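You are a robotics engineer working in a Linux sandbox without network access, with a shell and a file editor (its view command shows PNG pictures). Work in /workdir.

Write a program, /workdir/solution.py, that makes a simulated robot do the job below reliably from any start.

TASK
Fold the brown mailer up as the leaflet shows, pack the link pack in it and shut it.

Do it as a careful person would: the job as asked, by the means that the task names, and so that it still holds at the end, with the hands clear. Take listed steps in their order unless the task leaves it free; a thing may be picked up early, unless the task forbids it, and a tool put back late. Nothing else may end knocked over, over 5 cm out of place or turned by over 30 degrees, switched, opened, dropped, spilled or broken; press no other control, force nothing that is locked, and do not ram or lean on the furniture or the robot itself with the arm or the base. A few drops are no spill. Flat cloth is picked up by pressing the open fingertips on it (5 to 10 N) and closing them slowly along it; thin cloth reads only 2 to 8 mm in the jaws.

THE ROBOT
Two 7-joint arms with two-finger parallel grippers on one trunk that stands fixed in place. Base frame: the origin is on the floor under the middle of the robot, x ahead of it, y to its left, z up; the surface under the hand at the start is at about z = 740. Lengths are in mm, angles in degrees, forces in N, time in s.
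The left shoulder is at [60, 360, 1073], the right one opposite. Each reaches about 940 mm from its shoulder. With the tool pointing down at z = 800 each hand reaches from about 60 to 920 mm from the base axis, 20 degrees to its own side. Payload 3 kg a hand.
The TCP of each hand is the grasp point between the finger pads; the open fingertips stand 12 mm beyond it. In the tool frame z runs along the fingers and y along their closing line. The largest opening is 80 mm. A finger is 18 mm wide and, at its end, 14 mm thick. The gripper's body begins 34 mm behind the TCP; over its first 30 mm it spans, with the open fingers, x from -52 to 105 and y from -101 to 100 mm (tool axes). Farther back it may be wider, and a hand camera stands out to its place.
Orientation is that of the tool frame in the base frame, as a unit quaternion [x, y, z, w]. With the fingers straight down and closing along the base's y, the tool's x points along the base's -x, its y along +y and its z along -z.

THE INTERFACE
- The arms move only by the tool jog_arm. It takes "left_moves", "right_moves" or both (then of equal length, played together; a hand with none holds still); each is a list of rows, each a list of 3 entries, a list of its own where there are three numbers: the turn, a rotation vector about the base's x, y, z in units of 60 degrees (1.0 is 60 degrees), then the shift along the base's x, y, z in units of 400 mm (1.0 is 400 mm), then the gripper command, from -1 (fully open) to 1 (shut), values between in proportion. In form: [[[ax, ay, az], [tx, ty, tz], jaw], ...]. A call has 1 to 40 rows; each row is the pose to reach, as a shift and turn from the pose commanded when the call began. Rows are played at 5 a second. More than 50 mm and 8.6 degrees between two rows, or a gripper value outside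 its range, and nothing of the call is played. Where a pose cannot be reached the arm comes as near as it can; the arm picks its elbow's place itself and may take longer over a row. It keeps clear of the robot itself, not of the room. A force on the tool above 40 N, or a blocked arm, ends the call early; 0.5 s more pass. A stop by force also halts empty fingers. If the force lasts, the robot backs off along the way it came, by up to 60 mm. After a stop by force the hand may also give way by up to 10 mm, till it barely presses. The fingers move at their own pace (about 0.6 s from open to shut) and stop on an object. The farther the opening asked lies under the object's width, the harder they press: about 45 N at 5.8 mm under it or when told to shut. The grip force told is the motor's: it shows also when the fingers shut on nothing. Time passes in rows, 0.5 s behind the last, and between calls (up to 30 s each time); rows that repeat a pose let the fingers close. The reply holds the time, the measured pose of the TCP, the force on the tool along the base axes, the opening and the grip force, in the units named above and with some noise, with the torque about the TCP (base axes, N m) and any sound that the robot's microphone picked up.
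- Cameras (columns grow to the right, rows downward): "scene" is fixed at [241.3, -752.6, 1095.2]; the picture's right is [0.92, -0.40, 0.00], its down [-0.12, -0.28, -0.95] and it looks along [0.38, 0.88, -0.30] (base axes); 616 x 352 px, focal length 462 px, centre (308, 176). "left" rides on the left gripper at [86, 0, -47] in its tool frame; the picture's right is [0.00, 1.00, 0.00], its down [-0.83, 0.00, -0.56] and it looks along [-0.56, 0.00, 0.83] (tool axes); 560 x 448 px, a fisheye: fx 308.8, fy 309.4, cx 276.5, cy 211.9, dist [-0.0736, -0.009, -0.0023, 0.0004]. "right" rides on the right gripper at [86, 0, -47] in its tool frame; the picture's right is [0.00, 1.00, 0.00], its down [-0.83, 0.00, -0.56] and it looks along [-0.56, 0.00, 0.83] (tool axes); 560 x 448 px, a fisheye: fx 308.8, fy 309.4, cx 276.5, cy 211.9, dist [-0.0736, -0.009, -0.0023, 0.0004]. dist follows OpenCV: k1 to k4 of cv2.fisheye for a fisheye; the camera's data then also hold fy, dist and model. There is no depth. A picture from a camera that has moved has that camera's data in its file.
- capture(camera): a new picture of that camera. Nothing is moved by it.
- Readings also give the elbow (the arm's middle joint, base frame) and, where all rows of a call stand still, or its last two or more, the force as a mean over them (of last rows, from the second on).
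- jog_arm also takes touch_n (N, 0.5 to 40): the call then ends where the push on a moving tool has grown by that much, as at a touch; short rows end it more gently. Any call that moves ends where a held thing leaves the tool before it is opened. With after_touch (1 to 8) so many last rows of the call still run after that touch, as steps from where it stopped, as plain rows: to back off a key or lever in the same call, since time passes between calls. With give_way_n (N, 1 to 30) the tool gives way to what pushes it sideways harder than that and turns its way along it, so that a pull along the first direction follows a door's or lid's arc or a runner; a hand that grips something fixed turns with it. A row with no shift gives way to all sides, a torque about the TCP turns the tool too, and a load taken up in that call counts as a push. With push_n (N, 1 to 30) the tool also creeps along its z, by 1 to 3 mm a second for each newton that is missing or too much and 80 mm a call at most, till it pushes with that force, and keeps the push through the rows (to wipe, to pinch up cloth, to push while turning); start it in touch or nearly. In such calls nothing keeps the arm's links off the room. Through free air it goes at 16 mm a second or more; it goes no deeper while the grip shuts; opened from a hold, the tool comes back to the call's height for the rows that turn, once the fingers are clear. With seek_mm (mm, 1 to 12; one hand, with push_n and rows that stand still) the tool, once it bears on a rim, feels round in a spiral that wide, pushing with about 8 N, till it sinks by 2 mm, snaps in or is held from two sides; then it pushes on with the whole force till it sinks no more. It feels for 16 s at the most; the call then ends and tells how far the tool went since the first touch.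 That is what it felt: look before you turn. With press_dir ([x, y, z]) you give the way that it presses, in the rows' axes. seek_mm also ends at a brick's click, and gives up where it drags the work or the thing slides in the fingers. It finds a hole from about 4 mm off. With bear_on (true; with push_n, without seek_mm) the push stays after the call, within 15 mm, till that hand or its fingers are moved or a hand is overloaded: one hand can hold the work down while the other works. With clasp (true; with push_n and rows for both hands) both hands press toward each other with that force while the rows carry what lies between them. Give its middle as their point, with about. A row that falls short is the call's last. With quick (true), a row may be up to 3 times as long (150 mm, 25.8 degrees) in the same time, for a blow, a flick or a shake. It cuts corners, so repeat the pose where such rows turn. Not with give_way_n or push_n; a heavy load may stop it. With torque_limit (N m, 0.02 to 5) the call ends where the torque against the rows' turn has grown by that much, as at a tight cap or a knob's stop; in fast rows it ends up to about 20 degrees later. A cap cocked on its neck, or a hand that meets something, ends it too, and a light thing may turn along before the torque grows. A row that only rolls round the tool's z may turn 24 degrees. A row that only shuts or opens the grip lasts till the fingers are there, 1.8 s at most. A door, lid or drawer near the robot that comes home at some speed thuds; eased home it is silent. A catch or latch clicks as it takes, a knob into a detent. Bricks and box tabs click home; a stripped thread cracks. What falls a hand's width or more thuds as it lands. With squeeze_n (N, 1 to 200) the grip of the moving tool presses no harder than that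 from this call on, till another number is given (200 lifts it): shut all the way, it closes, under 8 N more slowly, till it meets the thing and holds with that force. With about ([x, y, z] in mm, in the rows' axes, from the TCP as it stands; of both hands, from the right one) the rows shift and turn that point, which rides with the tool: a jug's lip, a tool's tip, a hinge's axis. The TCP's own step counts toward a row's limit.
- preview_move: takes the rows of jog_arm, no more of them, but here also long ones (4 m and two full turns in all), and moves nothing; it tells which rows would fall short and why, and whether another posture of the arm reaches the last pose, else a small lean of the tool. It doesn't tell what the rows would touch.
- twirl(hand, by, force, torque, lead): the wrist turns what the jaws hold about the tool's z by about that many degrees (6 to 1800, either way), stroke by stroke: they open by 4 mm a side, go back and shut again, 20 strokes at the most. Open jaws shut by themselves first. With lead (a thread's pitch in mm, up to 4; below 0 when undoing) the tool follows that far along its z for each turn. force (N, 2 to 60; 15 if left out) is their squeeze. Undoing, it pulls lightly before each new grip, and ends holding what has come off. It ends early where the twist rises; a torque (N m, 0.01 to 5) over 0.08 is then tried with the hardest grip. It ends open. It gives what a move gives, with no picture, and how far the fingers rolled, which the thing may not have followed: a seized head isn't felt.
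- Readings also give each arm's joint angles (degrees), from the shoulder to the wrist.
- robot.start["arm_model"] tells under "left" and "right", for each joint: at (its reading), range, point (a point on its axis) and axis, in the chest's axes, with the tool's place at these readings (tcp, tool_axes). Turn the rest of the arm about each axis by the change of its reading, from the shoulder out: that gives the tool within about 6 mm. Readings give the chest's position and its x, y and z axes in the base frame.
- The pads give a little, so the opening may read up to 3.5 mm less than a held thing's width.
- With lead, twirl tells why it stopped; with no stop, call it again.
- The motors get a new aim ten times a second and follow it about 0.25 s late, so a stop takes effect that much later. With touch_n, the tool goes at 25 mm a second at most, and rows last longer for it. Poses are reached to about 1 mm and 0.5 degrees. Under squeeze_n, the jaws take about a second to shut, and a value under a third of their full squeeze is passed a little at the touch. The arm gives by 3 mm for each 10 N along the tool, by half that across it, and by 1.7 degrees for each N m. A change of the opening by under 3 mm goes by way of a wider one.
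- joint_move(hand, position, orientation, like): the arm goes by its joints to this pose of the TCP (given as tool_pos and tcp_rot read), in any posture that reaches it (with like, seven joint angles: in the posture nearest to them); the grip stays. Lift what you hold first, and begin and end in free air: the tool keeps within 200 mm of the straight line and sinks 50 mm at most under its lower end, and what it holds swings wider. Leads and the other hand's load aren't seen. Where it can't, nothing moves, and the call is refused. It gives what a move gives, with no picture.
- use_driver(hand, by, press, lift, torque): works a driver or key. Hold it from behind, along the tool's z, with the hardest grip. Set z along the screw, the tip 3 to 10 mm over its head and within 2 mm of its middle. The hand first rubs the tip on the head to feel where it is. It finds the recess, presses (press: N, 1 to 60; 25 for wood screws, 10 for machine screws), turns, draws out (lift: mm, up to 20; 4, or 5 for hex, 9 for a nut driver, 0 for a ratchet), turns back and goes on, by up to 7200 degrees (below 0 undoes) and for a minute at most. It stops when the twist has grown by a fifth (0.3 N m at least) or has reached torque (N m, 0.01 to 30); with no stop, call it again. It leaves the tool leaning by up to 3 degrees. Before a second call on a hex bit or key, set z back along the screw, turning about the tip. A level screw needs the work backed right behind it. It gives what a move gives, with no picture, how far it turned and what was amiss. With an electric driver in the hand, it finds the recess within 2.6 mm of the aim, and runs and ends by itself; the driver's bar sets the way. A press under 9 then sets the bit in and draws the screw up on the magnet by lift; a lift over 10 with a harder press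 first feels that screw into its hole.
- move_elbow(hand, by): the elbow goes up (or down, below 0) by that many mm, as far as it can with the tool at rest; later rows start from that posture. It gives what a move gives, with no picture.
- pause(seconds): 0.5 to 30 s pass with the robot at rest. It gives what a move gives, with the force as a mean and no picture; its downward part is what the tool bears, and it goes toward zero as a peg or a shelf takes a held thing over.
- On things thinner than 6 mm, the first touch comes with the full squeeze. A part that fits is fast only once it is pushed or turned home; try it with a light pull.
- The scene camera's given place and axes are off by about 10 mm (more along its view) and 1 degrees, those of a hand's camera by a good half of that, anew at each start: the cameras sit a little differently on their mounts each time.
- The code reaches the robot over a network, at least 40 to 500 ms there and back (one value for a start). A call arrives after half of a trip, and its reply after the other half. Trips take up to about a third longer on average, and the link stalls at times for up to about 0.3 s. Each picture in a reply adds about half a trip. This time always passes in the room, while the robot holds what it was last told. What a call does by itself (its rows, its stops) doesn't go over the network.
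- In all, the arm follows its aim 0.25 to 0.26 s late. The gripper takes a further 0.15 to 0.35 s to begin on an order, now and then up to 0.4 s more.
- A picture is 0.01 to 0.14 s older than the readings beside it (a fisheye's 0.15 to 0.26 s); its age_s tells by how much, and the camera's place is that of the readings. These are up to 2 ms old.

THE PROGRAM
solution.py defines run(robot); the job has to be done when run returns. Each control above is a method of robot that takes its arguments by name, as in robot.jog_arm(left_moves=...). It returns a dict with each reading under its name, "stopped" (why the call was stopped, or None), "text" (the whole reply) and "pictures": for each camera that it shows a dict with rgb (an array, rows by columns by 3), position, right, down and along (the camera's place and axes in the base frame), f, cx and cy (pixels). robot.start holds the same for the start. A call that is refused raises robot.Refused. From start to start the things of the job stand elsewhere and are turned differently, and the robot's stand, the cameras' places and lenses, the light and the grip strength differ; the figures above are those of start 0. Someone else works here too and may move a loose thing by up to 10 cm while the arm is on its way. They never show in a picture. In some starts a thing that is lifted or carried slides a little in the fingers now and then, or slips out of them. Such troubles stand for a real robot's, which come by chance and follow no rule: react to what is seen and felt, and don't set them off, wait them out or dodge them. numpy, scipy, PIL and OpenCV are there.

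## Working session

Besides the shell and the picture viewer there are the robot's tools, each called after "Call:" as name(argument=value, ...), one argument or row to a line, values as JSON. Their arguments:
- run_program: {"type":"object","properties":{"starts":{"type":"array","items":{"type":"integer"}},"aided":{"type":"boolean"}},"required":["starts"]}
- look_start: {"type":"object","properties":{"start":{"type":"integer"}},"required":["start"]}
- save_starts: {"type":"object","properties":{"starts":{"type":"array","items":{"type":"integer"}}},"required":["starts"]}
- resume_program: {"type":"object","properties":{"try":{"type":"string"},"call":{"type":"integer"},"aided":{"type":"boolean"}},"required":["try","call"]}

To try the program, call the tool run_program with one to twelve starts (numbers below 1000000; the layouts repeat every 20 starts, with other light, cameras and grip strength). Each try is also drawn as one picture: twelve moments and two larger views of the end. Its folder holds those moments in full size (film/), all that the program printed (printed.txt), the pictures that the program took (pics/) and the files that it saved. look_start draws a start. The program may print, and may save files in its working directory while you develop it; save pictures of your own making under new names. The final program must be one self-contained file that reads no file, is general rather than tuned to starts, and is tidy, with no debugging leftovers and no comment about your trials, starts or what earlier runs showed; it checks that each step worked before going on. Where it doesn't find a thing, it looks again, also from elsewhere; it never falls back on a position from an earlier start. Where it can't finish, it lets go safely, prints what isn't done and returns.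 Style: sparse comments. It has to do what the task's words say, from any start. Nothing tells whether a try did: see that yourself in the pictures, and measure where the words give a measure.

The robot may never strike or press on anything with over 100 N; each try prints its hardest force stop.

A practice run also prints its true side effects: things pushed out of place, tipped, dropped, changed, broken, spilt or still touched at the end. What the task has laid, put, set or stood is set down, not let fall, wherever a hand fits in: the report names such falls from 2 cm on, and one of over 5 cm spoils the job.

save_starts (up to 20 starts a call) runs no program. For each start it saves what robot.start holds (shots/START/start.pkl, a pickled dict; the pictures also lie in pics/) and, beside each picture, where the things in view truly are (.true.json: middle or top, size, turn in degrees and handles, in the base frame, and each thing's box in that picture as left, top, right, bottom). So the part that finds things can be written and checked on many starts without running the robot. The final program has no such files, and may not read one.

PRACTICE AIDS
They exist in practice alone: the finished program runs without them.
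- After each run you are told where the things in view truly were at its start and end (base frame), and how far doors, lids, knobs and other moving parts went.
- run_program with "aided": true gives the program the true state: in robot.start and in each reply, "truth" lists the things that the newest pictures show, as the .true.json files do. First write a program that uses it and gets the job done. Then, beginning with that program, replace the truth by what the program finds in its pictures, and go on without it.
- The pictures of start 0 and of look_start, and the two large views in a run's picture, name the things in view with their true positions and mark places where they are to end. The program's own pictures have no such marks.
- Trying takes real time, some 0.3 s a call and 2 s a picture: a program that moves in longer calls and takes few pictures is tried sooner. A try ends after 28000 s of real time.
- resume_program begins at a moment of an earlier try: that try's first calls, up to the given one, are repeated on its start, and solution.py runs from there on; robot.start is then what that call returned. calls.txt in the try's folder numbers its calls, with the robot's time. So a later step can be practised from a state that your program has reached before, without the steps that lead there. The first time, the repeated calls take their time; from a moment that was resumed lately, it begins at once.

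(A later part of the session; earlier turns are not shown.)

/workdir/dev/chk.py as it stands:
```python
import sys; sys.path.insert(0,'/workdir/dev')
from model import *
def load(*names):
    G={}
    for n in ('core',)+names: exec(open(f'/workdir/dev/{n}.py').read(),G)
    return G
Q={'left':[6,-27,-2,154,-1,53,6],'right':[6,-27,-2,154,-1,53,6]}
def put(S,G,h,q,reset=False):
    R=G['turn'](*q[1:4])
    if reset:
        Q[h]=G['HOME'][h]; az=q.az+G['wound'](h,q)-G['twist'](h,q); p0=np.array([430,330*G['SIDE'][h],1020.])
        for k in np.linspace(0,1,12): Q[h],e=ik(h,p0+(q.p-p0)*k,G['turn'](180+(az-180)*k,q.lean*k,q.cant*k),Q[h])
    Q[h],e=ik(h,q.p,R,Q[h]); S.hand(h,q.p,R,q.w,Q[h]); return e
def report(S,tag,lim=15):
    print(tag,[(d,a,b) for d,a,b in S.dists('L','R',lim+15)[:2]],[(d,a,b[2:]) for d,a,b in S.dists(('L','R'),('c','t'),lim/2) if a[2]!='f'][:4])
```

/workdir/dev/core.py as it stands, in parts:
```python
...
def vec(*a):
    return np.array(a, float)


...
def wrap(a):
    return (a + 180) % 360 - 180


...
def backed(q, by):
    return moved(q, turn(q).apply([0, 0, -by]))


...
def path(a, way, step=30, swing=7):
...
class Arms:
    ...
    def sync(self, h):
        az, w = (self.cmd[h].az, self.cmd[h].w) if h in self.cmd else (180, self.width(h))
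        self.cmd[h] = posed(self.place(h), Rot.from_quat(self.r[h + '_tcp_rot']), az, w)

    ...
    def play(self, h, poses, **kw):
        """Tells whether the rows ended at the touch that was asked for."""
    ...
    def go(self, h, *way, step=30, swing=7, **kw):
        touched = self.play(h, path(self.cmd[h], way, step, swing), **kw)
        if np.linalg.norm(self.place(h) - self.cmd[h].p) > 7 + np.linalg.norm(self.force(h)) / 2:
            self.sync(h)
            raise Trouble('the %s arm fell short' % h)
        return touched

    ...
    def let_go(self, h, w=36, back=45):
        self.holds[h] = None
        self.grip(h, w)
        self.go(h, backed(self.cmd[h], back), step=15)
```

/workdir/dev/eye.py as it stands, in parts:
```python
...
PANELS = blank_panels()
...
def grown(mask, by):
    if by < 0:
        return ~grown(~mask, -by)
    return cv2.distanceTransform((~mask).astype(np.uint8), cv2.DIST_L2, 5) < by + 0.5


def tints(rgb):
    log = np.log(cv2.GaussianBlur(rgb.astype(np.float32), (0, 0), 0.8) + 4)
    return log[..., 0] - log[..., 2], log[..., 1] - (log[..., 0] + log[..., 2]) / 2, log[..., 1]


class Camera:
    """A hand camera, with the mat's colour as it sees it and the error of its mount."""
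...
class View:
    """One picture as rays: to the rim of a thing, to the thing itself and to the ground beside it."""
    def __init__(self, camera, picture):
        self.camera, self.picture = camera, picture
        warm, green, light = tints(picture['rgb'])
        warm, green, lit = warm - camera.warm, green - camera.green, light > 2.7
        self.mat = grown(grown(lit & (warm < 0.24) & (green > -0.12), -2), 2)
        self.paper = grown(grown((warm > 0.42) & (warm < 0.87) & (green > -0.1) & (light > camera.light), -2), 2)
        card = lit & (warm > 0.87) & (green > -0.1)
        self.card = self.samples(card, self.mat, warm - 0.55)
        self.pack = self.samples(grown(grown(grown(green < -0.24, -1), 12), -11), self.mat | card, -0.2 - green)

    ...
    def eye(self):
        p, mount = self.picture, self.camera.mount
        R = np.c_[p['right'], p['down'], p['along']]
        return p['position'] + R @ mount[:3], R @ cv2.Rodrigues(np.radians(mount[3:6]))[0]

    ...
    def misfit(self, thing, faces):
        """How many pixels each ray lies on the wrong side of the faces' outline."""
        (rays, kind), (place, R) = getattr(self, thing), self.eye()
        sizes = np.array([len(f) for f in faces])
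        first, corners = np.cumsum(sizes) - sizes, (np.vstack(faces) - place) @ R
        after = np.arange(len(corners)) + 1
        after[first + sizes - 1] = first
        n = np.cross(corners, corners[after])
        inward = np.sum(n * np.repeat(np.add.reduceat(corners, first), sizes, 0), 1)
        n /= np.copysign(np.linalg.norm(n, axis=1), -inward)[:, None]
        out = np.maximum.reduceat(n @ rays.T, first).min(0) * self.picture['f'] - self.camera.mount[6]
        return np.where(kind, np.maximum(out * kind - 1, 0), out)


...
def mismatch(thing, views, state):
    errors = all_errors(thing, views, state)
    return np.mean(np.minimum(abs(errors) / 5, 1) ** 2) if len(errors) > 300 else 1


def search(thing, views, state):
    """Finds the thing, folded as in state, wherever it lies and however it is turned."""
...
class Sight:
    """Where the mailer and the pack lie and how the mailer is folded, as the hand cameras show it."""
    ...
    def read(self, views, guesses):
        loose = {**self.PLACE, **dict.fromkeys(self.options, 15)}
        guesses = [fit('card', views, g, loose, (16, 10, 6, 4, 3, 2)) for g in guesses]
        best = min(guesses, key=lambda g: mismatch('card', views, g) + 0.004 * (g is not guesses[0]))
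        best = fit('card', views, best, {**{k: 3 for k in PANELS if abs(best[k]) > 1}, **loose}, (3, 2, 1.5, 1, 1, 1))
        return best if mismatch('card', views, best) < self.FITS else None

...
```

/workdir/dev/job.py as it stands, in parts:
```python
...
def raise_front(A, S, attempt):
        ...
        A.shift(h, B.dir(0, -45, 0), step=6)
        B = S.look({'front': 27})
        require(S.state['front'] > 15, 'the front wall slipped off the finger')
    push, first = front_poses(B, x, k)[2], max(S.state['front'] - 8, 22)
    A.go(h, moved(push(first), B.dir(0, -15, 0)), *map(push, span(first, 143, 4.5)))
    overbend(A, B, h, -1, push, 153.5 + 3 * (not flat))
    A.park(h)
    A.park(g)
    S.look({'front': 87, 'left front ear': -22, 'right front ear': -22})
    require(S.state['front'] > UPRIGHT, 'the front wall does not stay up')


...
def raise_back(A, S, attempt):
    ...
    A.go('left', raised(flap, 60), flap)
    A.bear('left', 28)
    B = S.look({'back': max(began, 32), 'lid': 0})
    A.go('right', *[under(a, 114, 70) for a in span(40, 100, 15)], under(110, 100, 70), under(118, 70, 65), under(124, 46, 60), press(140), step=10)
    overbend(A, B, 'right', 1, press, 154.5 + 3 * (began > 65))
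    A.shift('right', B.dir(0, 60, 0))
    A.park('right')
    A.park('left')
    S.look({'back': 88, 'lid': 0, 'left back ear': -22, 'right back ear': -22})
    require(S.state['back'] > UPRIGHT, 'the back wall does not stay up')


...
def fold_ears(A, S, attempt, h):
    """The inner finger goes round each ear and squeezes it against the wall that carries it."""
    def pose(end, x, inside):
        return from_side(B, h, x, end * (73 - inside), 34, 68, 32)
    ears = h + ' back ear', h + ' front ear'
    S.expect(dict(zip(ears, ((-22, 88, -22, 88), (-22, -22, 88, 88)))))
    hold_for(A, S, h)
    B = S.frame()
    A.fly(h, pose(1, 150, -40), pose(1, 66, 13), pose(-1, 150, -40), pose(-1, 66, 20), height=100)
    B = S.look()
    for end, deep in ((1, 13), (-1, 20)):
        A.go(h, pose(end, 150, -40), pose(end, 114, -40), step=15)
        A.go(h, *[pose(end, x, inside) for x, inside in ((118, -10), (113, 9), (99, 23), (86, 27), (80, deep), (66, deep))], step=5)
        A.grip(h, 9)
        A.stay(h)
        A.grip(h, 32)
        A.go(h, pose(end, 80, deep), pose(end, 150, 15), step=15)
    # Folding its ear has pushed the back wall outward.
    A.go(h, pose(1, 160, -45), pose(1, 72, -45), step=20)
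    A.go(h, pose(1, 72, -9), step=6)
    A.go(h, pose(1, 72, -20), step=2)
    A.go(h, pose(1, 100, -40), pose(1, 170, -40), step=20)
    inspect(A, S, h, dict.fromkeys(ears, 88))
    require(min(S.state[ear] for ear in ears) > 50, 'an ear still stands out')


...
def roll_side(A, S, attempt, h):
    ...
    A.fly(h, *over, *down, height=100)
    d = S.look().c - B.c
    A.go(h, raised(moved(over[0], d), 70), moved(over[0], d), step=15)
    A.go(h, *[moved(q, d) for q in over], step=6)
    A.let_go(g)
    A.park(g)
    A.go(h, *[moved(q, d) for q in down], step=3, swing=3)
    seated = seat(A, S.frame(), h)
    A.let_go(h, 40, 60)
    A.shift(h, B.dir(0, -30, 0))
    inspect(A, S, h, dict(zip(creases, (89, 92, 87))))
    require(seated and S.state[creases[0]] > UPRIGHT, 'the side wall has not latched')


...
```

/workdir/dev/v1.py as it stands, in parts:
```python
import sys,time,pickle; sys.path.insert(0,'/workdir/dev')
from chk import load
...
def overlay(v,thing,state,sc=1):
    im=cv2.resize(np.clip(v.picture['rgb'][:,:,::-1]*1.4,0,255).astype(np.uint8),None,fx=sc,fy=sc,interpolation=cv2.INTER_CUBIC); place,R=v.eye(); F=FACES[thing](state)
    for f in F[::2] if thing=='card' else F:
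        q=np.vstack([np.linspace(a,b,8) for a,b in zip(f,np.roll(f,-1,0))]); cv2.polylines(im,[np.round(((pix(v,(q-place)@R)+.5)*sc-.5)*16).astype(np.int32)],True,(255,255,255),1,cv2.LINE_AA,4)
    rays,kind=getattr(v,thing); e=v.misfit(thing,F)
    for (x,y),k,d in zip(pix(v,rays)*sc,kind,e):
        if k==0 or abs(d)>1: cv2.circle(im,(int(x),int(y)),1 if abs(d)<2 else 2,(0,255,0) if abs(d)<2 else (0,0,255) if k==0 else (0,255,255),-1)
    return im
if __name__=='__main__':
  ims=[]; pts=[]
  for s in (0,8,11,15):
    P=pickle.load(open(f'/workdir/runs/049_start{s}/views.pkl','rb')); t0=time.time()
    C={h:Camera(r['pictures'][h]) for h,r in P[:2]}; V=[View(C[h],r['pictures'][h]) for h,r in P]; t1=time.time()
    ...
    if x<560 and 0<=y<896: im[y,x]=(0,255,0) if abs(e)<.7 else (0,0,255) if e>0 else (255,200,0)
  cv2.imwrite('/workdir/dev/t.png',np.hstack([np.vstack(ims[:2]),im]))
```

```bash
cd /workdir && ./lg '' '^[=#!]' && ./lg | tail -22
```

```text
== 0 find the blank and the pack call 0 t 0.0 
# pack 17 survey:25 [445.5,183.1,-180.7] [446.0, 184.0, 755.0] -1.0
== 1 raise the front wall call 17 t 30.0 
# look 21 raise_front:102 m=0.030 d [0.4,0.3,-0.2] F2/0 0.7s
# look 30 raise_front:111 m=0.067 d [0.7,0.6,-0.4] F1/0 0.9s
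# look 42 raise_front:115 m=0.063 d [0.6,0.5,-0.1] F24/24 0.8s
# look 54 raise_front:122 m=0.005 d [-0.7,-0.3,0.0] F90/88 0.8s
== 2 raise the back wall call 54 t 106.0 F88 lfe-28 rfe-28
# look 57 take_front:176<raise_back:220 m=0.005 d [-0.3,-0.6,0.0] B-0/0 L0/-0 0.8s
# look 62 take_front:183<raise_back:220 m=0.082 d [4.3,-0.2,-0.2] B-2/0 L3/0 0.9s
# look 77 raise_back:228 m=0.016 d [0.4,0.4,0.3] B3/3 L3/2 0.6s
# look 89 raise_back:243 m=0.078 d [-0.5,0.9,0.5] B32/32 L0/1 1.0s
# look 104 raise_back:249 m=0.003 d [-0.6,0.8,-0.3] B89/89 L0/1 1.2s
== 3 fold the right ears in call 104 t 211.7 F88 B89 lbe-20 lfe-28 rbe-20 rfe-28
# look 107 take_front:176<hold_for:259 m=0.006 d [-0.9,-0.2,-0.4] rbe-21/-20 rfe-27/-28 0.9s
# look 112 take_front:183<hold_for:259 m=0.012 d [-1.3,0.1,0.2] rbe-21/-20 rfe-28/-28 1.0s
# look 115 fold_ears:281 m=0.026 d [-0.9,-0.3,0.1] rbe-22/-20 rfe-30/-28 1.0s
# look 135 inspect:269<fold_ears:294 m=0.019 d [-0.5,-0.1,0.2] rbe88/95 rfe89/91 1.0s
== 4 fold the left ears in call 135 t 277.0 F88 B88 lbe-20 lfe-28 rbe95 rfe91
# look 143 take_front:176<hold_for:259 m=0.012 d [1.1,0.1,0.1] lbe-20/-20 lfe-28/-28 rbe91/95 0.8s
# look 148 take_front:183<hold_for:259 m=0.009 d [-0.7,0.6,0.1] lbe-23/-20 lfe-26/-28 0.9s
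# look 151 fold_ears:281 m=0.020 d [-0.1,-0.7,0.0] lbe-21/-20 lfe-29/-28 1.0s
# look 171 inspect:269<fold_ears:294 m=0.014 d [-0.1,-1.2,0.1] lbe88/95 lfe88/91 rbe100/95 0.9s
== 5 roll the left side in call 171 t 347.8 F88 B87 lbe95 lfe91 rbe95 rfe91
# look 174 roll_side:329 m=0.016 d [-0.4,-0.9,0.2] lbe88/95 lo0/0 lt-1/-0 li1/-0 rbe99/95 1.2s
# look 181 roll_side:333 m=0.030 d [0.1,-1.2,0.0] lbe88/95 lo8/9 lt4/5 li6/4 rbe100/95 1.2s
# look 187 roll_side:341 m=0.012 d [-0.9,0.3,0.1] lbe88/95 lo43/42 lt10/-0 li-8/1 1.2s
! STOP 195 seat:308<roll_side:347 stopped in row 3 (left hand): the held thing left the tool; the commanded pose is now the measured one
! STOP 196 seat:308<roll_side:347 stopped in row 3 (left hand): the held thing left the tool; the commanded pose is now the measured one
! GAVE UP the left arm fell short
== end 207 424.5 F88 B86 lbe89 lfe89 lo89 lt91 li88 rbe95 rfe90
  190 o roll_side:344 R [47.8,-52.3,28.3] F [0,0,1] w 35.7 | F88 B85 lbe95 lfe94 lo91 lt68 li10 rbe95 rfe91 [481.0, -208.0, 741.0] -90.0
  191 o roll_side:344 R [68.3,-54.3,63.7] F [0,0,0] w 35.7 | F88 B85 lbe95 lfe92 lo91 lt70 li9 rbe95 rfe91 [481.0, -208.0, 741.0] -90.0
  192 o roll_side:345 R [70.4,-54.7,160.7] F [0,0,0] w 35.7 | F88 B85 lbe95 lfe91 lo90 lt72 li8 rbe95 rfe91 [481.0, -208.0, 741.0] -90.0
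  193 o roll_side:345 R [162.2,-44.2,277.9] F [0,0,0] w 35.7 | F88 B85 lbe95 lfe91 lo89 lt74 li8 rbe95 rfe91 [481.0, -208.0, 741.0] -90.0
  194 o roll_side:346 L [-70.5,-2.9,12.5] F [0,1,2] w 30.5 | F88 B87 lbe93 lfe91 lo90 lt98 li52 rbe95 rfe91 [481.0, -207.0, 741.0] -90.0
  195 o seat:308<roll_side:347 L [-72.8,-2.5,12.2] F [0,1,0] w 25.5 | F88 B87 lbe89 lfe89 lo88 lt84 li75 rbe95 rfe91 [482.0, -208.0, 742.0] -90.0
! STOP 195 seat:308<roll_side:347 stopped in row 3 (left hand): the held thing left the tool; the commanded pose is now the measured one
  196 o seat:308<roll_side:347 L [-75.0,-3.3,11.9] F [-1,0,0] w 19.8 | F88 B86 lbe89 lfe89 lo90 lt71 li106 rbe95 rfe90 [482.0, -212.0, 741.0] -90.0
! STOP 196 seat:308<roll_side:347 stopped in row 3 (left hand): the held thing left the tool; the commanded pose is now the measured one
  197 o seat:308<roll_side:347 L [-77.6,-3.1,10.8] F [1,0,0] w 14.6 | F88 B86 lbe89 lfe89 lo90 lt71 li106 rbe95 rfe90 [482.0, -210.0, 741.0] -90.0
  198 o seat:308<roll_side:347 L [-80.1,-2.8,10.8] F [0,0,0] w 11.5 | F88 B86 lbe89 lfe89 lo90 lt71 li106 rbe95 rfe90 [482.0, -207.0, 742.0] -90.0
  199 o seat:308<roll_side:347 L [-80.2,-2.8,10.8] F [0,0,0] w 9.0 | F88 B86 lbe90 lfe90 lo90 lt71 li109 rbe95 rfe90 [482.0, -208.0, 742.0] -90.0
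  200 o seat:309<roll_side:347 L [-80.2,-2.8,10.7] F [0,0,0] w 9.4 | F88 B86 lbe90 lfe90 lo90 lt71 li109 rbe95 rfe90 [482.0, -208.0, 742.0] -90.0
  201 o seat:310<roll_side:347 L [-78.4,-1.9,4.0] F [-6,-7,26] w 9.5 | F88 B86 lbe89 lfe89 lo90 lt91 li89 rbe95 rfe90 [483.0, -209.0, 742.0] -90.0 heard: click
  202 o roll_side:348 L [-78.5,-2.0,4.3] F [0,-1,1] w 40.1 | F88 B86 lbe89 lfe89 lo89 lt91 li88 rbe95 rfe90 [483.0, -209.0, 741.0] -90.0
  203 o roll_side:348 L [-79.7,-2.6,51.5] F [0,0,0] w 40.1 | F88 B86 lbe89 lfe89 lo89 lt91 li88 rbe95 rfe90 [483.0, -209.0, 741.0] -90.0
! GAVE UP the left arm fell short
  204 o withdraw:532 L [-79.6,-2.3,51.6] F [-1,1,0] w 48.4 | F88 B86 lbe89 lfe89 lo89 lt91 li88 rbe95 rfe90 [483.0, -209.0, 741.0] -90.0
  205 o withdraw:532 L [-80.8,-3.0,102.4] F [0,0,-1] w 48.4 | F88 B86 lbe89 lfe89 lo89 lt91 li88 rbe95 rfe90 [483.0, -209.0, 741.0] -90.0
  206 o withdraw:537 L [-80.9,-2.9,218.1] F [0,2,1] w 48.4 | F88 B86 lbe89 lfe89 lo89 lt91 li88 rbe95 rfe90 [483.0, -209.0, 741.0] -90.0
  207 o withdraw:537 L [-517.8,-41.7,278.9] F [0,0,-1] w 48.4 | F88 B86 lbe89 lfe89 lo89 lt91 li88 rbe95 rfe90 [483.0, -209.0, 741.0] -90.0
== end 207 424.5 F88 B86 lbe89 lfe89 lo89 lt91 li88 rbe95 rfe90
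```

```bash
cd /workdir && cat > lk <<'E'
#!/usr/bin/env python3
# lk RUN n,n,.. [t|g] [cols] [scale]: overlays of logged looks (got state; t = truth)
import sys,glob,pickle; sys.path.insert(0,'/workdir/dev')
from v1 import *
def views_of(L):
    out=[]
    for h,p in L['pics']:
        c=Camera.__new__(Camera); c.__dict__.update(L['cams'][h]); out.append(View(c,p))
    return out
def looks(run): return pickle.load(open((sorted(glob.glob('/workdir/runs/*'))[-1] if run=='-' else glob.glob('/workdir/runs/'+run+'*')[0])+'/looks.pkl','rb'))
if __name__=='__main__':
    a=sys.argv+['']*4; want=[int(x) for x in a[2].split(',')]; ims=[]; sc=float(a[5] or .8)
    for L in looks(a[1]):
        if L['n'] in want:
            for v in views_of(L):
                if L['at'].startswith('pack'):
                    t=L['truth']; st=dict(x=t['centre'][0],y=t['centre'][1],yaw=t['yaw'],z=t['centre'][2]-755) if t else search('pack',[v],{}); thing='pack'
                else: st=L['truth' if a[3]=='t' else 'got']; thing='card'
                im=cv2.resize(overlay(v,thing,st),None,fx=sc,fy=sc,interpolation=cv2.INTER_AREA); cv2.putText(im,f"{L['n']} {mismatch(thing,[v],st):.3f}",(3,14),0,.5,(0,255,255),1); ims.append(im)
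    cols=int(a[4] or 2); ims+=[ims[0]*0]*(-len(ims)%cols); cv2.imwrite('/workdir/dev/t.png',np.vstack([np.hstack(ims[i:i+cols]) for i in range(0,len(ims),cols)]))
E
chmod +x lk; ./lk 050 30,62,89 g 2 0.9
```

```text
(no output)
```

View /workdir/dev/t.png

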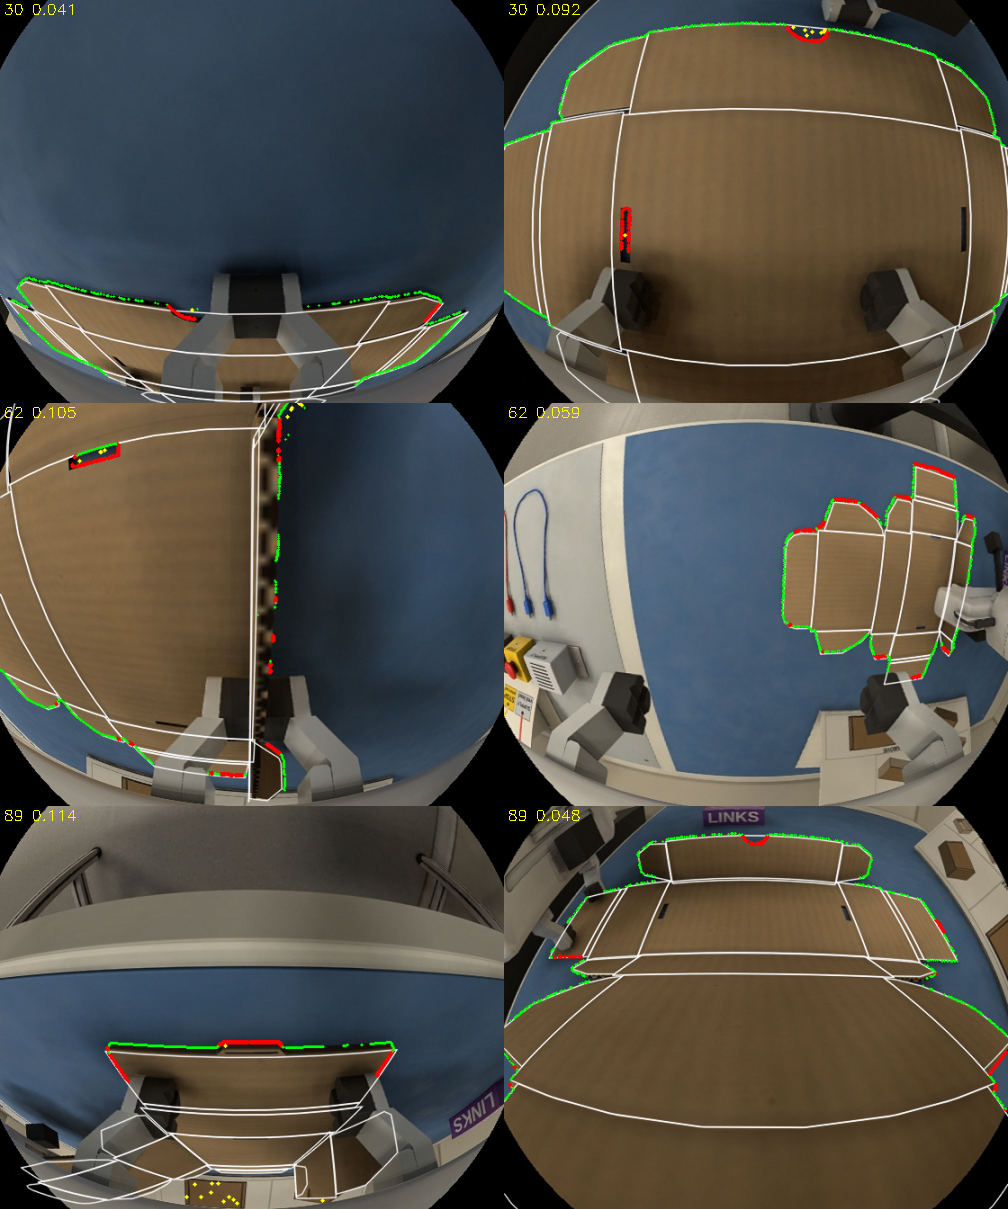

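```bash
cd /workdir && cat > ev <<'E'
#!/usr/bin/env python3
# ev RUN.. : re-read all logged looks with the current eye.py
import sys,os; os.environ['OMP_NUM_THREADS']=os.environ['OPENBLAS_NUM_THREADS']='1'
exec(open('/workdir/lk').read().split("if __name__")[0])
def one(L):
    S=Sight.__new__(Sight); S.state,S.options,S.FITS=L['state'],L['options'],9; V=views_of(L); st=S.read(V,L['guesses']); t=L['truth']
    d=vec(st['x']-t['x'],st['y']-t['y'],wrap(st['yaw']-t['yaw'])); sh=lambda k:''.join(w[0] for w in k.split()) if ' ' in k else k[0].upper()
    return mismatch('card',V,st),np.hypot(*d[:2]),f"{L['n']} {L['at']} d{d.round(1)} "+' '.join(f'{sh(k)}{st[k]:.0f}/{t.get(k,0):.0f}' for k in PANELS if abs(st[k]-t.get(k,0))>(4 if k in S.options else 12))
if __name__=='__main__':
    from multiprocessing import Pool
    Ls=[{**L,'at':r+' '+L['at']} for r in sys.argv[1:] for L in looks(r) if not L['at'].startswith('pack') and L['truth']]
    with Pool(2) as p: R=p.map(one,Ls)
    for m,d,s in R:
        if m>float(os.environ.get('M',.035)) or d>float(os.environ.get('D',1.8)) or (os.environ.get('A') and '/' in s): print(f'{m:.3f}',s)
    print(len(R),'mean m',np.mean([r[0] for r in R]).round(3),'mean d',np.mean([r[1] for r in R]).round(2))
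E
chmod +x ev; ./ev 050; python3 - <<'E'
e=open('dev/eye.py').read()
old=e[e.index("        inward = np.sum(n *"):e.index("        out = np.maximum.reduceat")]
new='''        middles = np.repeat(np.add.reduceat(corners, first) / sizes[:, None], sizes, 0)
        trust = np.clip(np.linalg.norm(middles, axis=1) / 250, 0.3, 1)
        n /= np.copysign(np.linalg.norm(n, axis=1) / trust, -np.sum(n * middles, 1))[:, None]
'''
e=e.replace(old,new)
e=e.replace('''"""How many pixels each ray lies on the wrong side of the faces' outline."""''','''"""How many pixels each ray lies on the wrong side of the faces' outline; close faces count less."""''')
e=e.replace('''def tints(rgb):''','''def patches(mask, least):
    _, label, stats, _ = cv2.connectedComponentsWithStats(mask.astype(np.uint8))
    return mask & (stats[:, 4] > least)[label]


def tints(rgb):''')
e=e.replace("self.mat = grown(grown(lit & (warm < 0.24) & (green > -0.12), -2), 2)","self.mat = patches(grown(grown(lit & (warm < 0.24) & (green > -0.12), -2), 2), 1500)")
open('dev/eye.py','w').write(e)
c=open('dev/core.py').read()
c=c.replace("""        self.go(h, backed(self.cmd[h], back), step=15)""","""        self.play(h, path(self.cmd[h], [backed(self.cmd[h], back)], 15))
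        self.sync(h)""")
open('dev/core.py','w').write(c)
j=open('dev/job.py').read()
j=j.replace("'left front ear': -22, 'right front ear': -22","'left front ear': -28, 'right front ear': -28").replace("'left back ear': -22, 'right back ear': -22","'left back ear': -20, 'right back ear': -20")
j=j.replace("((-22, 88, -22, 88), (-22, -22, 88, 88))","((-20, 93, -20, 93), (-28, -28, 91, 91))").replace("dict.fromkeys(ears, 88)","dict.fromkeys(ears, 92)")
j=j.replace("A.let_go(h, 40, 60)","A.let_go(h, 40, 72)")
open('dev/job.py','w').write(j)
E
./ev 050; TRIES=1 ./mkd 050 5
```

```text
0.067 30 050 raise_front:111 d[ 0.7  0.6 -0.4] 
0.063 42 050 raise_front:115 d[ 0.6  0.5 -0.1] 
0.082 62 050 take_front:183<raise_back:220 d[ 4.3 -0.2 -0.2] 
0.078 89 050 raise_back:243 d[-0.5  0.9  0.5] 
20 mean m 0.026 mean d 1.08
0.038 30 050 raise_front:111 d[ 0.5  0.4 -0.4] 
0.032 89 050 raise_back:243 d[-0.5  1.8  0.5] 
20 mean m 0.013 mean d 0.77
050_start16 call 171
```

Call:
resume_program(
  try="050_start16",
  call=171,
  aided=true,
)

```text
start 16: the program ran to its end; ended at 700 s after 181 calls; force stops 0; side effects: none; picture: runs/051_start16/film.png
truly, at the start (base frame, mm): brown mailer middle [464.0, -106.0, 741.0], turned -148.0 degrees; link pack middle [446.0, 184.0, 755.0], turned -1.0 degrees; brown mailer inside top [466.0, -109.0, 743.0], turned -148.0 degrees; brown mailer right lid wing middle [468.0, -281.0, 741.0], turned to 0.0 degrees (shut 90.0, open 0.0); brown mailer tuck flap middle [580.0, -293.0, 741.0], turned to -0.0 degrees (shut 90.0, open 0.0); brown mailer lid middle [543.0, -233.0, 741.0], turned to -0.0 degrees (shut 90.0, open 0.0); brown mailer right back ear middle [416.0, -222.0, 741.0], turned to 0.0 degrees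 (shut 90.0, open 0.0); brown mailer back wall middle [504.0, -170.0, 741.0], turned to -0.0 degrees (shut 90.0, open 0.0); brown mailer left lid wing middle [619.0, -187.0, 741.0], turned to 0.0 degrees (shut 90.0, open 0.0); brown mailer right outer wall middle [373.0, -162.0, 741.0], turned to -0.0 degrees (shut 90.0, open 0.0); brown mailer right wall top middle [350.0, -177.0, 741.0], turned to -0.0 degrees (shut 90.0, open 0.0); brown mailer left back ear middle [590.0, -115.0, 741.0], turned to 0.0 degrees (shut 90.0, open 0.0); brown mailer right inner wall middle [327.0, -191.0, 741.0], turned to 0.0 degrees (shut 90.0, open 0.0); brown mailer left front ear middle [512.0, 11.0, 741.0], turned to -0.0 degrees (shut 90.0, open 0.0); brown mailer left outer wall middle [556.0, -49.0, 741.0], turned to -0.0 degrees (shut 90.0, open 0.0); brown mailer right front ear middle [339.0, -96.0, 741.0], turned to -0.0 degrees (shut 90.0, open 0.0)
truly, at the end (base frame, mm): brown mailer inside top [479.0, -77.0, 743.0], turned -90.0 degrees; brown mailer right wall top middle [475.0, -158.0, 789.0], turned to 91.6 degrees (shut 90.0, open 0.0); brown mailer right outer wall middle [475.0, -161.0, 766.0], turned to 89.4 degrees (shut 90.0, open 0.0); brown mailer right front ear middle [443.0, -157.0, 766.0], turned to 89.4 degrees (shut 90.0, open 0.0); brown mailer right inner wall middle [475.0, -154.0, 766.0], turned to 87.6 degrees (shut 90.0, open 0.0); brown mailer right lid wing middle [474.0, -149.0, 770.0], turned to 92.8 degrees (shut 90.0, open 0.0); brown mailer lid middle [475.0, -77.0, 787.0], turned to 91.0 degrees (shut 90.0, open 0.0); brown mailer left wall top middle [475.0, 3.0, 790.0], turned to 90.5 degrees (shut 90.0, open 0.0); brown mailer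 front wall middle [421.0, -77.0, 765.0], turned to 84.2 degrees (shut 90.0, open 0.0); brown mailer tuck flap middle [426.0, -77.0, 764.0], turned to 88.3 degrees (shut 90.0, open 0.0); brown mailer back wall middle [526.0, -78.0, 766.0], turned to 91.6 degrees (shut 90.0, open 0.0); brown mailer left outer wall middle [475.0, 6.0, 766.0], turned to 89.4 degrees (shut 90.0, open 0.0); brown mailer left front ear middle [443.0, 3.0, 766.0], turned to 89.4 degrees (shut 90.0, open 0.0); brown mailer left inner wall middle [475.0, -1.0, 766.0], turned to 88.6 degrees (shut 90.0, open 0.0); brown mailer left lid wing middle [475.0, -5.0, 770.0], turned to 88.6 degrees (shut 90.0, open 0.0)
truly, parts that move: brown mailer right lid wing turns from 90 (shut) to 0 (open) degrees: 0 at the start, -0.3 to 172 on the way, 92.8 at the end; brown mailer tuck flap turns from 90 (shut) to 0 (open) degrees: -0 at the start, -0.5 to 106.4 on the way, 88.3 at the end; brown mailer lid turns from 90 (shut) to 0 (open) degrees: -0 at the start, -83.3 to 91 on the way, 91 at the end; brown mailer right back ear turns from 90 (shut) to 0 (open) degrees: 0 at the start, -48.4 to 169.7 on the way, 89.4 at the end; brown mailer back wall turns from 90 (shut) to 0 (open) degrees: -0 at the start, -0 to 154.3 on the way, 91.6 at the end; brown mailer left lid wing turns from 90 (shut) to 0 (open) degrees: 0 at the start, -0.2 to 161.4 on the way, 88.6 at the end; brown mailer right outer wall turns from 90 (shut) to 0 (open) degrees: -0 at the start, -0 to 90.5 on the way, 89.4 at the end; brown mailer right wall top turns from 90 (shut) to 0 (open) degrees: -0 at the start, -0.4 to 98.7 on the way, 91.6 at the end
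```

```bash
cd /workdir && ./lg '' '^[=#!]' && ./lg | tail -12
```

```text
== 5 roll the left side in call 171 t 343.3 F88 B87 lbe97 lfe88 rbe94 rfe92
# look 174 roll_side:329 m=0.010 d [0.7,-1.2,0.3] lbe88/97 lo-0/0 lt-0/0 li0/-0 rbe98/94 1.1s
# look 181 roll_side:333 m=0.015 d [0.1,-1.2,0.1] lbe88/97 lo8/9 lt5/4 li5/4 rbe98/94 1.2s
# look 187 roll_side:341 m=0.005 d [0.6,-0.7,-0.0] lbe88/97 lo41/42 lt3/-0 li3/1 1.1s
! STOP 197 seat:308<roll_side:347 stopped in row 3 (left hand): the held thing left the tool; the commanded pose is now the measured one
# look 209 inspect:269<roll_side:350 m=0.007 d [0.4,-0.6,-0.0] lo89/89 lt92/91 li87/88 rbe97/93 1.1s
== 6 roll the right side in call 209 t 416.0 F87 B86 lbe89 lfe89 lo89 lt91 li88 rbe93 rfe91
# look 213 take_front:176<hold_for:259 m=0.005 d [0.5,0.0,0.0] rbe97/93 ro-3/0 rt3/-0 ri1/0 1.2s
# look 218 take_front:183<hold_for:259 m=0.003 d [-0.2,1.2,-0.0] rbe97/93 ro-3/0 rt3/-0 ri0/0 1.9s
# look 221 roll_side:329 m=0.012 d [-0.5,0.9,0.2] rbe97/93 ro1/0 rt-1/-0 ri-1/0 1.2s
# look 228 roll_side:333 m=0.014 d [0.1,0.5,0.1] rbe97/93 ro9/9 rt2/4 ri5/4 1.5s
# look 235 roll_side:341 m=0.004 d [0.5,0.6,0.0] rbe97/93 ro43/42 rt11/-0 ri-10/1 1.2s
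! STOP 243 seat:308<roll_side:347 stopped in row 3 (right hand): the held thing left the tool; the commanded pose is now the measured one
! STOP 245 seat:308<roll_side:347 stopped in row 3 (right hand): the held thing left the tool; the commanded pose is now the measured one
# look 257 inspect:269<roll_side:350 m=0.003 d [0.3,0.4,0.1] rbe97/89 ro90/89 rt92/91 ri87/88 1.1s
== 7 fold the left wing call 257 t 508.9 F88 B86 lbe89 lfe89 lo89 lt91 li88 rbe89 rfe89 ro89 rt91 ri88
# look 262 take_tuck:383<fold_wing:403 m=0.008 d [0.7,0.2,-0.0] lw1/-0 rbe97/89 0.7s
# look 269 fold_wing:406 m=0.026 d [0.3,0.0,-0.8] lw1/-0 rbe97/89 0.8s
# look 278 fold_wing:415 m=0.025 d [0.5,0.2,0.1] lw90/89 rbe97/89 1.0s
== 8 fold the right wing call 278 t 542.6 F88 B87 L2 lbe89 lfe89 lo89 lt91 li88 lw89 rbe89 rfe89 ro89 rt91 ri88
# look 287 take_tuck:383<fold_wing:403 m=0.013 d [0.2,0.1,-0.4] rbe97/89 rw1/-0 1.0s
# look 294 fold_wing:406 m=0.023 d [0.3,1.2,0.2] rbe97/89 rw1/-0 1.0s
# look 303 fold_wing:415 m=0.024 d [1.4,1.1,0.1] rbe97/89 rw92/93 1.2s
== 9 crease the tuck flap and open the lid call 303 t 585.7 F88 B87 T2 lbe89 lfe89 lo89 lt91 li88 lw89 rbe89 rfe89 ro89 rt91 ri88 rw93
# look 307 steady_box:426<open_lid:442 m=0.016 d [1.1,0.7,0.1] L-0/1 T2/2 rbe97/89 1.4s
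# look 318 open_lid:448 m=0.026 d [-0.1,1.4,-0.1] L-41/-46 T45/55 rbe97/90 1.4s
== 10 put the pack in call 318 t 617.5 F87 B89 L-46 T55 lbe89 lfe89 lo89 lt91 li88 lw89 rbe90 rfe90 ro90 rt95 ri84 rw93
# pack 319 pack_in:465 [445.1,183.4,-180.8] [446.0, 184.0, 755.0] -1.0
# pack 322 pack_in:473 [444.3,183.3,-180.8] [446.0, 184.0, 755.0] -1.0
# pack 332 pack_in:489 [475.9,-80.1,-89.9] [476.0, -75.0, 758.0] 90.0
# look 334 pack_in:490 m=0.026 d [-0.9,1.5,-0.1] T45/54 rbe97/89 0.5s
== 11 shut the lid call 334 t 649.6 F84 B84 L-46 T54 lbe89 lfe89 lo89 lt91 li88 lw89 rbe89 rfe89 ro89 rt90 ri89 rw93
# look 339 shut_lid:511 m=0.036 d [0.2,1.4,-0.0] L-43/-46 T52/54 rbe97/89 1.5s
# look 352 shut_lid:521 m=0.001 d [-0.6,0.4,-0.2] L91/91 T88/88 rbe97/89 1.2s
== end 352 698.8 F84 B92 L91 T88 lbe89 lfe89 lo89 lt90 li89 lw89 rbe89 rfe89 ro89 rt92 ri88 rw93
  341 o shut_lid:513 L [-47.3,9.2,101.5] F [-1,1,1] w 0.0 | F84 B84 L44 T54 lbe89 lfe89 lo89 lt91 li89 lw89 rbe90 rfe89 ro90 rt91 ri88 rw93 [475.0, -77.0, 741.0] -90.0
  342 o shut_lid:514 L [-47.5,-22.6,71.9] F [-1,-3,3] w 50.2 | F84 B84 L68 T106 lbe89 lfe89 lo89 lt91 li89 lw89 rbe89 rfe89 ro89 rt91 ri88 rw93 [475.0, -77.0, 741.0] -90.0
  343 o shut_lid:514 L [-47.4,-23.3,70.7] F [-2,-3,1] w 50.2 | F84 B84 L69 T106 lbe89 lfe89 lo89 lt91 li89 lw89 rbe89 rfe89 ro89 rt91 ri88 rw93 [475.0, -77.0, 741.0] -90.0
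  344 o shut_lid:515 L [-47.6,-40.0,68.2] F [-1,0,2] w 49.9 | F84 B84 L80 T95 lbe89 lfe89 lo89 lt90 li89 lw89 rbe90 rfe89 ro89 rt91 ri88 rw93 [475.0, -77.0, 741.0] -90.0
  345 o shut_lid:516 L [-48.1,-39.5,55.9] F [0,0,2] w 49.8 | F84 B84 L80 T88 lbe89 lfe89 lo89 lt90 li89 lw89 rbe89 rfe89 ro89 rt91 ri88 rw93 [475.0, -77.0, 741.0] -90.0
  346 o shut_lid:517 L [-46.8,-39.7,70.0] F [-1,1,0] w 49.8 | F84 B84 L91 T88 lbe89 lfe89 lo89 lt90 li89 lw89 rbe89 rfe89 ro89 rt91 ri88 rw93 [475.0, -77.0, 741.0] -90.0
  347 o shut_lid:518 L [-47.0,-37.9,163.1] F [0,0,0] w 49.8 | F84 B92 L91 T88 lbe89 lfe89 lo89 lt90 li89 lw89 rbe90 rfe90 ro90 rt91 ri88 rw93 [475.0, -77.0, 741.0] -90.0
  348 o shut_lid:518 L [-386.1,-38.5,278.5] F [0,0,0] w 49.8 | F84 B92 L91 T88 lbe89 lfe89 lo89 lt90 li89 lw89 rbe89 rfe89 ro89 rt92 ri88 rw93 [475.0, -77.0, 741.0] -90.0
  349 o shut_lid:520 R [81.1,-1.2,159.2] F [0,0,0] w 60.0 | F84 B92 L91 T88 lbe89 lfe89 lo89 lt90 li89 lw89 rbe89 rfe89 ro89 rt92 ri88 rw93 [475.0, -77.0, 741.0] -90.0
  350 o shut_lid:520 R [294.8,-38.0,278.5] F [1,1,0] w 60.0 | F84 B92 L91 T88 lbe89 lfe89 lo89 lt90 li89 lw89 rbe89 rfe89 ro89 rt92 ri88 rw93 [475.0, -77.0, 741.0] -90.0
# look 352 shut_lid:521 m=0.001 d [-0.6,0.4,-0.2] L91/91 T88/88 rbe97/89 1.2s
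== end 352 698.8 F84 B92 L91 T88 lbe89 lfe89 lo89 lt90 li89 lw89 rbe89 rfe89 ro89 rt92 ri88 rw93
```

View /workdir/runs/051_start16/film.png

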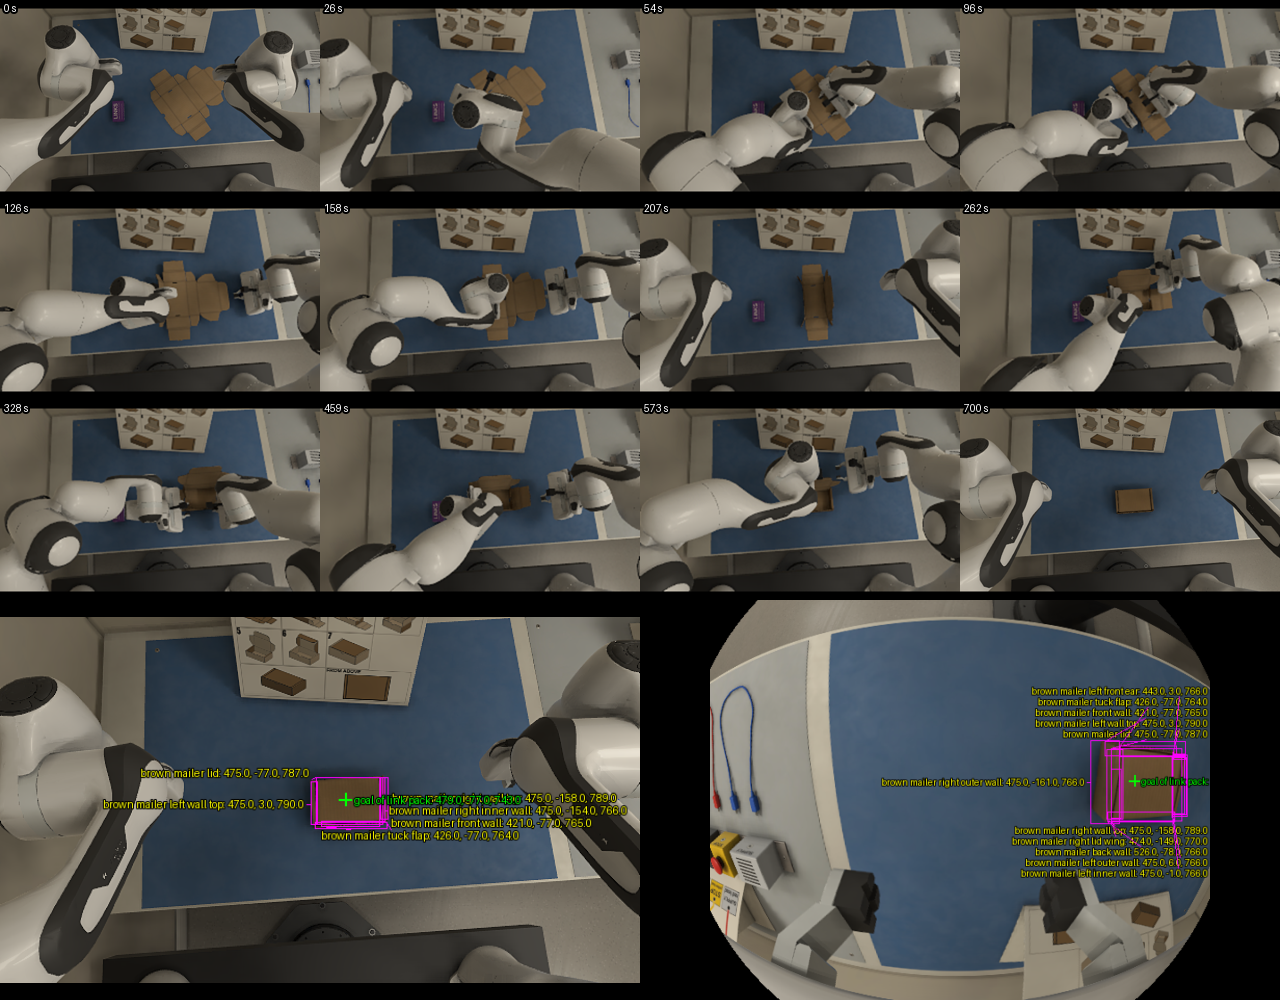

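```bash
cd /workdir; mkdir -p dev/v051 && cp dev/core.py dev/eye.py dev/job.py dev/v051/; ls -la --time-style=full-iso runs/050_start16 runs/051_start16 | cut -c30-; ./lg | sed -n '/^== 9/,/^== 11/p' | cut -c1-175 | sed -E 's/ (lbe|lfe|lo|lt|li|rbe|rfe|ro|rt|ri)(8[7-9]|9[0-2])//g'
```

```text
 4096 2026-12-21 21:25:56.458181159 +0000 .
 4096 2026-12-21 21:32:15.158203671 +0000 ..
 4076 1970-01-01 00:00:00.000000000 +0000 calls.txt
 4096 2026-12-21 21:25:55.942181129 +0000 film
52764 1970-01-01 00:00:00.000000000 +0000 film.png
09323 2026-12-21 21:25:32.062179709 +0000 hist.pkl
22137 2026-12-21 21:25:32.038179708 +0000 log.txt
80697 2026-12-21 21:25:32.170179716 +0000 looks.pkl
 4096 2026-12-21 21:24:24.831580582 +0000 pics
  201 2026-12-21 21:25:24.058179234 +0000 printed.txt
 6670 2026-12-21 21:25:32.172609850 +0000 snaps.pkl
56929 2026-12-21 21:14:57.996293139 +0000 solution.py



 4096 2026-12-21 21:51:26.802272128 +0000 .
 4096 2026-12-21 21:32:15.158203671 +0000 ..
 7044 1970-01-01 00:00:00.000000000 +0000 calls.txt
 4096 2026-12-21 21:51:26.762272125 +0000 film
96646 1970-01-01 00:00:00.000000000 +0000 film.png
86097 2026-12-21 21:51:00.722270577 +0000 hist.pkl
24702 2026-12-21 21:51:00.706270576 +0000 log.txt
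24867 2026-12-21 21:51:00.774270580 +0000 looks.pkl
 4096 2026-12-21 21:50:59.430169794 +0000 pics
    0 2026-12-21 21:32:15.603487691 +0000 printed.txt
 8577 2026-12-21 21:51:00.776581590 +0000 snaps.pkl
61860 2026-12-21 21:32:15.163958464 +0000 solution.py
== 9 crease the tuck flap and open the lid call 303 t 585.7 F88 B87 T2 lw89 rw93
  304 o steady_box:425<open_lid:442 R [152.7,52.6,126.8] F [0,1,0] w 32.0 | F88 B87 T2 lw89 rw93 [474.0, -77.0, 742.0] -9
  305 o steady_box:425<open_lid:442 R [147.3,-0.8,126.9] F [-1,0,0] w 32.0 | F88 B87 T2 lw89 rw93 [474.0, -77.0, 742.0] -
# look 307 steady_box:426<open_lid:442 m=0.016 d [1.1,0.7,0.1] L-0/1 T2/2 rbe97/89 1.4s
  308 o steady_box:427<open_lid:442 R [79.7,0.8,67.5] F [0,1,0] w 60.1 | F88 B87 T2 lw89 rw93 [474.0, -77.0, 742.0] -90.0
  309 o steady_box:428<open_lid:442 R [79.9,1.0,59.5] F [0,0,1] w 60.1 | F88 B87 T2 lw89 rw93 [474.0, -77.0, 741.0] -90.0
  310 o steady_box:428<open_lid:442 R [78.9,1.3,59.0] F [-1,-2,22] w 60.1 | F88 B87 T2 lw89 rt94 ri85 rw93 [474.0, -77.0, 741.0] -9
  311 o open_lid:445 L [-19.4,148.1,69.2] F [1,2,2] w 2.4 | F87 B88 L-83 T102 lw89 rt94 ri85 rw93 [474.0, -77.0, 741.0] -90.0
  312 o open_lid:445 L [-19.4,131.0,120.4] F [1,-1,0] w 2.4 | F87 B89 L-53 T60 lw89 rt94 ri85 rw93 [474.0, -77.0, 742.0] -90.0
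  313 o open_lid:446 L [-19.8,131.1,121.1] F [0,0,0] w 39.8 | F87 B89 L-46 T55 lw89 rt94 ri85 rw93 [474.0, -77.0, 742.0] -90.0
  314 o open_lid:446 L [-26.8,127.5,170.2] F [0,1,0] w 39.8 | F87 B89 L-46 T55 lw89 rt94 ri85 rw93 [474.0, -77.0, 742.0] -90.0
  315 o open_lid:447 L [-27.6,126.4,206.2] F [-1,0,0] w 39.8 | F87 B89 L-46 T55 lw89 rt94 ri85 rw93 [474.0, -77.0, 742.0] -90.0
  316 o open_lid:447 L [-386.9,-37.2,278.0] F [-1,0,0] w 39.8 | F87 B89 L-46 T55 lw89 rt95 ri84 rw93 [474.0, -77.0, 742.0] -90.0
# look 318 open_lid:448 m=0.026 d [-0.1,1.4,-0.1] L-41/-46 T45/55 rbe97/90 1.4s
== 10 put the pack in call 318 t 617.5 F87 B89 L-46 T55 lw89 rt95 ri84 rw93
# pack 319 pack_in:465 [445.1,183.4,-180.8] [446.0, 184.0, 755.0] -1.0
  320 o pack_in:471 L [-259.2,-29.4,150.4] F [0,-1,0] w 39.8 | F87 B89 L-46 T55 lw89 rt95 ri84 rw93 [475.0, -77.0, 742.0] -90.0
  321 o pack_in:472 L [-259.4,-28.7,150.5] F [0,0,0] w 74.7 | F87 B89 L-46 T55 lw89 rt95 ri84 rw93 [475.0, -77.0, 742.0] -90.0
# pack 322 pack_in:473 [444.3,183.3,-180.8] [446.0, 184.0, 755.0] -1.0
  323 o pack_in:477 L [-258.8,-29.3,11.2] F [0,-1,-1] w 74.7 | F87 B89 L-46 T55 lw89 rt95 ri84 rw93 [475.0, -77.0, 742.0] -90.0
  324 o pack_in:478 L [-259.3,-29.2,11.8] F [0,-1,0] w 50.9 | F87 B89 L-46 T55 lw89 rt95 ri84 rw93 [475.0, -77.0, 742.0] -90.0
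  325 o pack_in:481 L [-259.1,-29.4,24.0] F [0,0,0] w 50.9 | F87 B89 L-46 T55 lw89 rt95 ri84 rw93 [475.0, -77.0, 742.0] -90.0
  326 o pack_in:483 L [-160.5,0.2,23.7] F [1,0,0] w 50.9 | F87 B89 L-46 T55 lw89 rt95 ri84 rw93 [475.0, -77.0, 742.0] -90.0
  327 o pack_in:484 L [-0.8,1.2,72.5] F [0,-1,-1] w 50.9 | F87 B89 L-46 T55 lw89 rt95 ri84 rw93 [475.0, -77.0, 742.0] -90.0
  328 o pack_in:485 L [-1.2,1.5,61.1] F [0,0,0] w 50.9 | F87 B89 L-46 T55 lw89 rt95 ri84 rw93 [475.0, -77.0, 742.0] -90.0
  329 o pack_in:486 L [-0.5,1.8,14.9] F [0,-1,2] w 50.9 | F87 B88 L-46 T55 lw89 rt95 ri84 rw93 [475.0, -77.0, 741.0] -90.0
  330 o pack_in:488 L [-0.5,1.4,14.7] F [0,-1,2] w 58.9 | F84 B84 L-46 T55 lw89 rw93 [475.0, -77.0, 741.0] -90.0
  331 o pack_in:488 L [-0.5,1.5,130.0] F [0,0,0] w 58.9 | F84 B84 L-46 T54 lw89 rw93 [475.0, -77.0, 741.0] -90.0
# pack 332 pack_in:489 [475.9,-80.1,-89.9] [476.0, -75.0, 758.0] 90.0
# look 334 pack_in:490 m=0.026 d [-0.9,1.5,-0.1] T45/54 rbe97/89 0.5s
== 11 shut the lid call 334 t 649.6 F84 B84 L-46 T54 lw89 rw93
```

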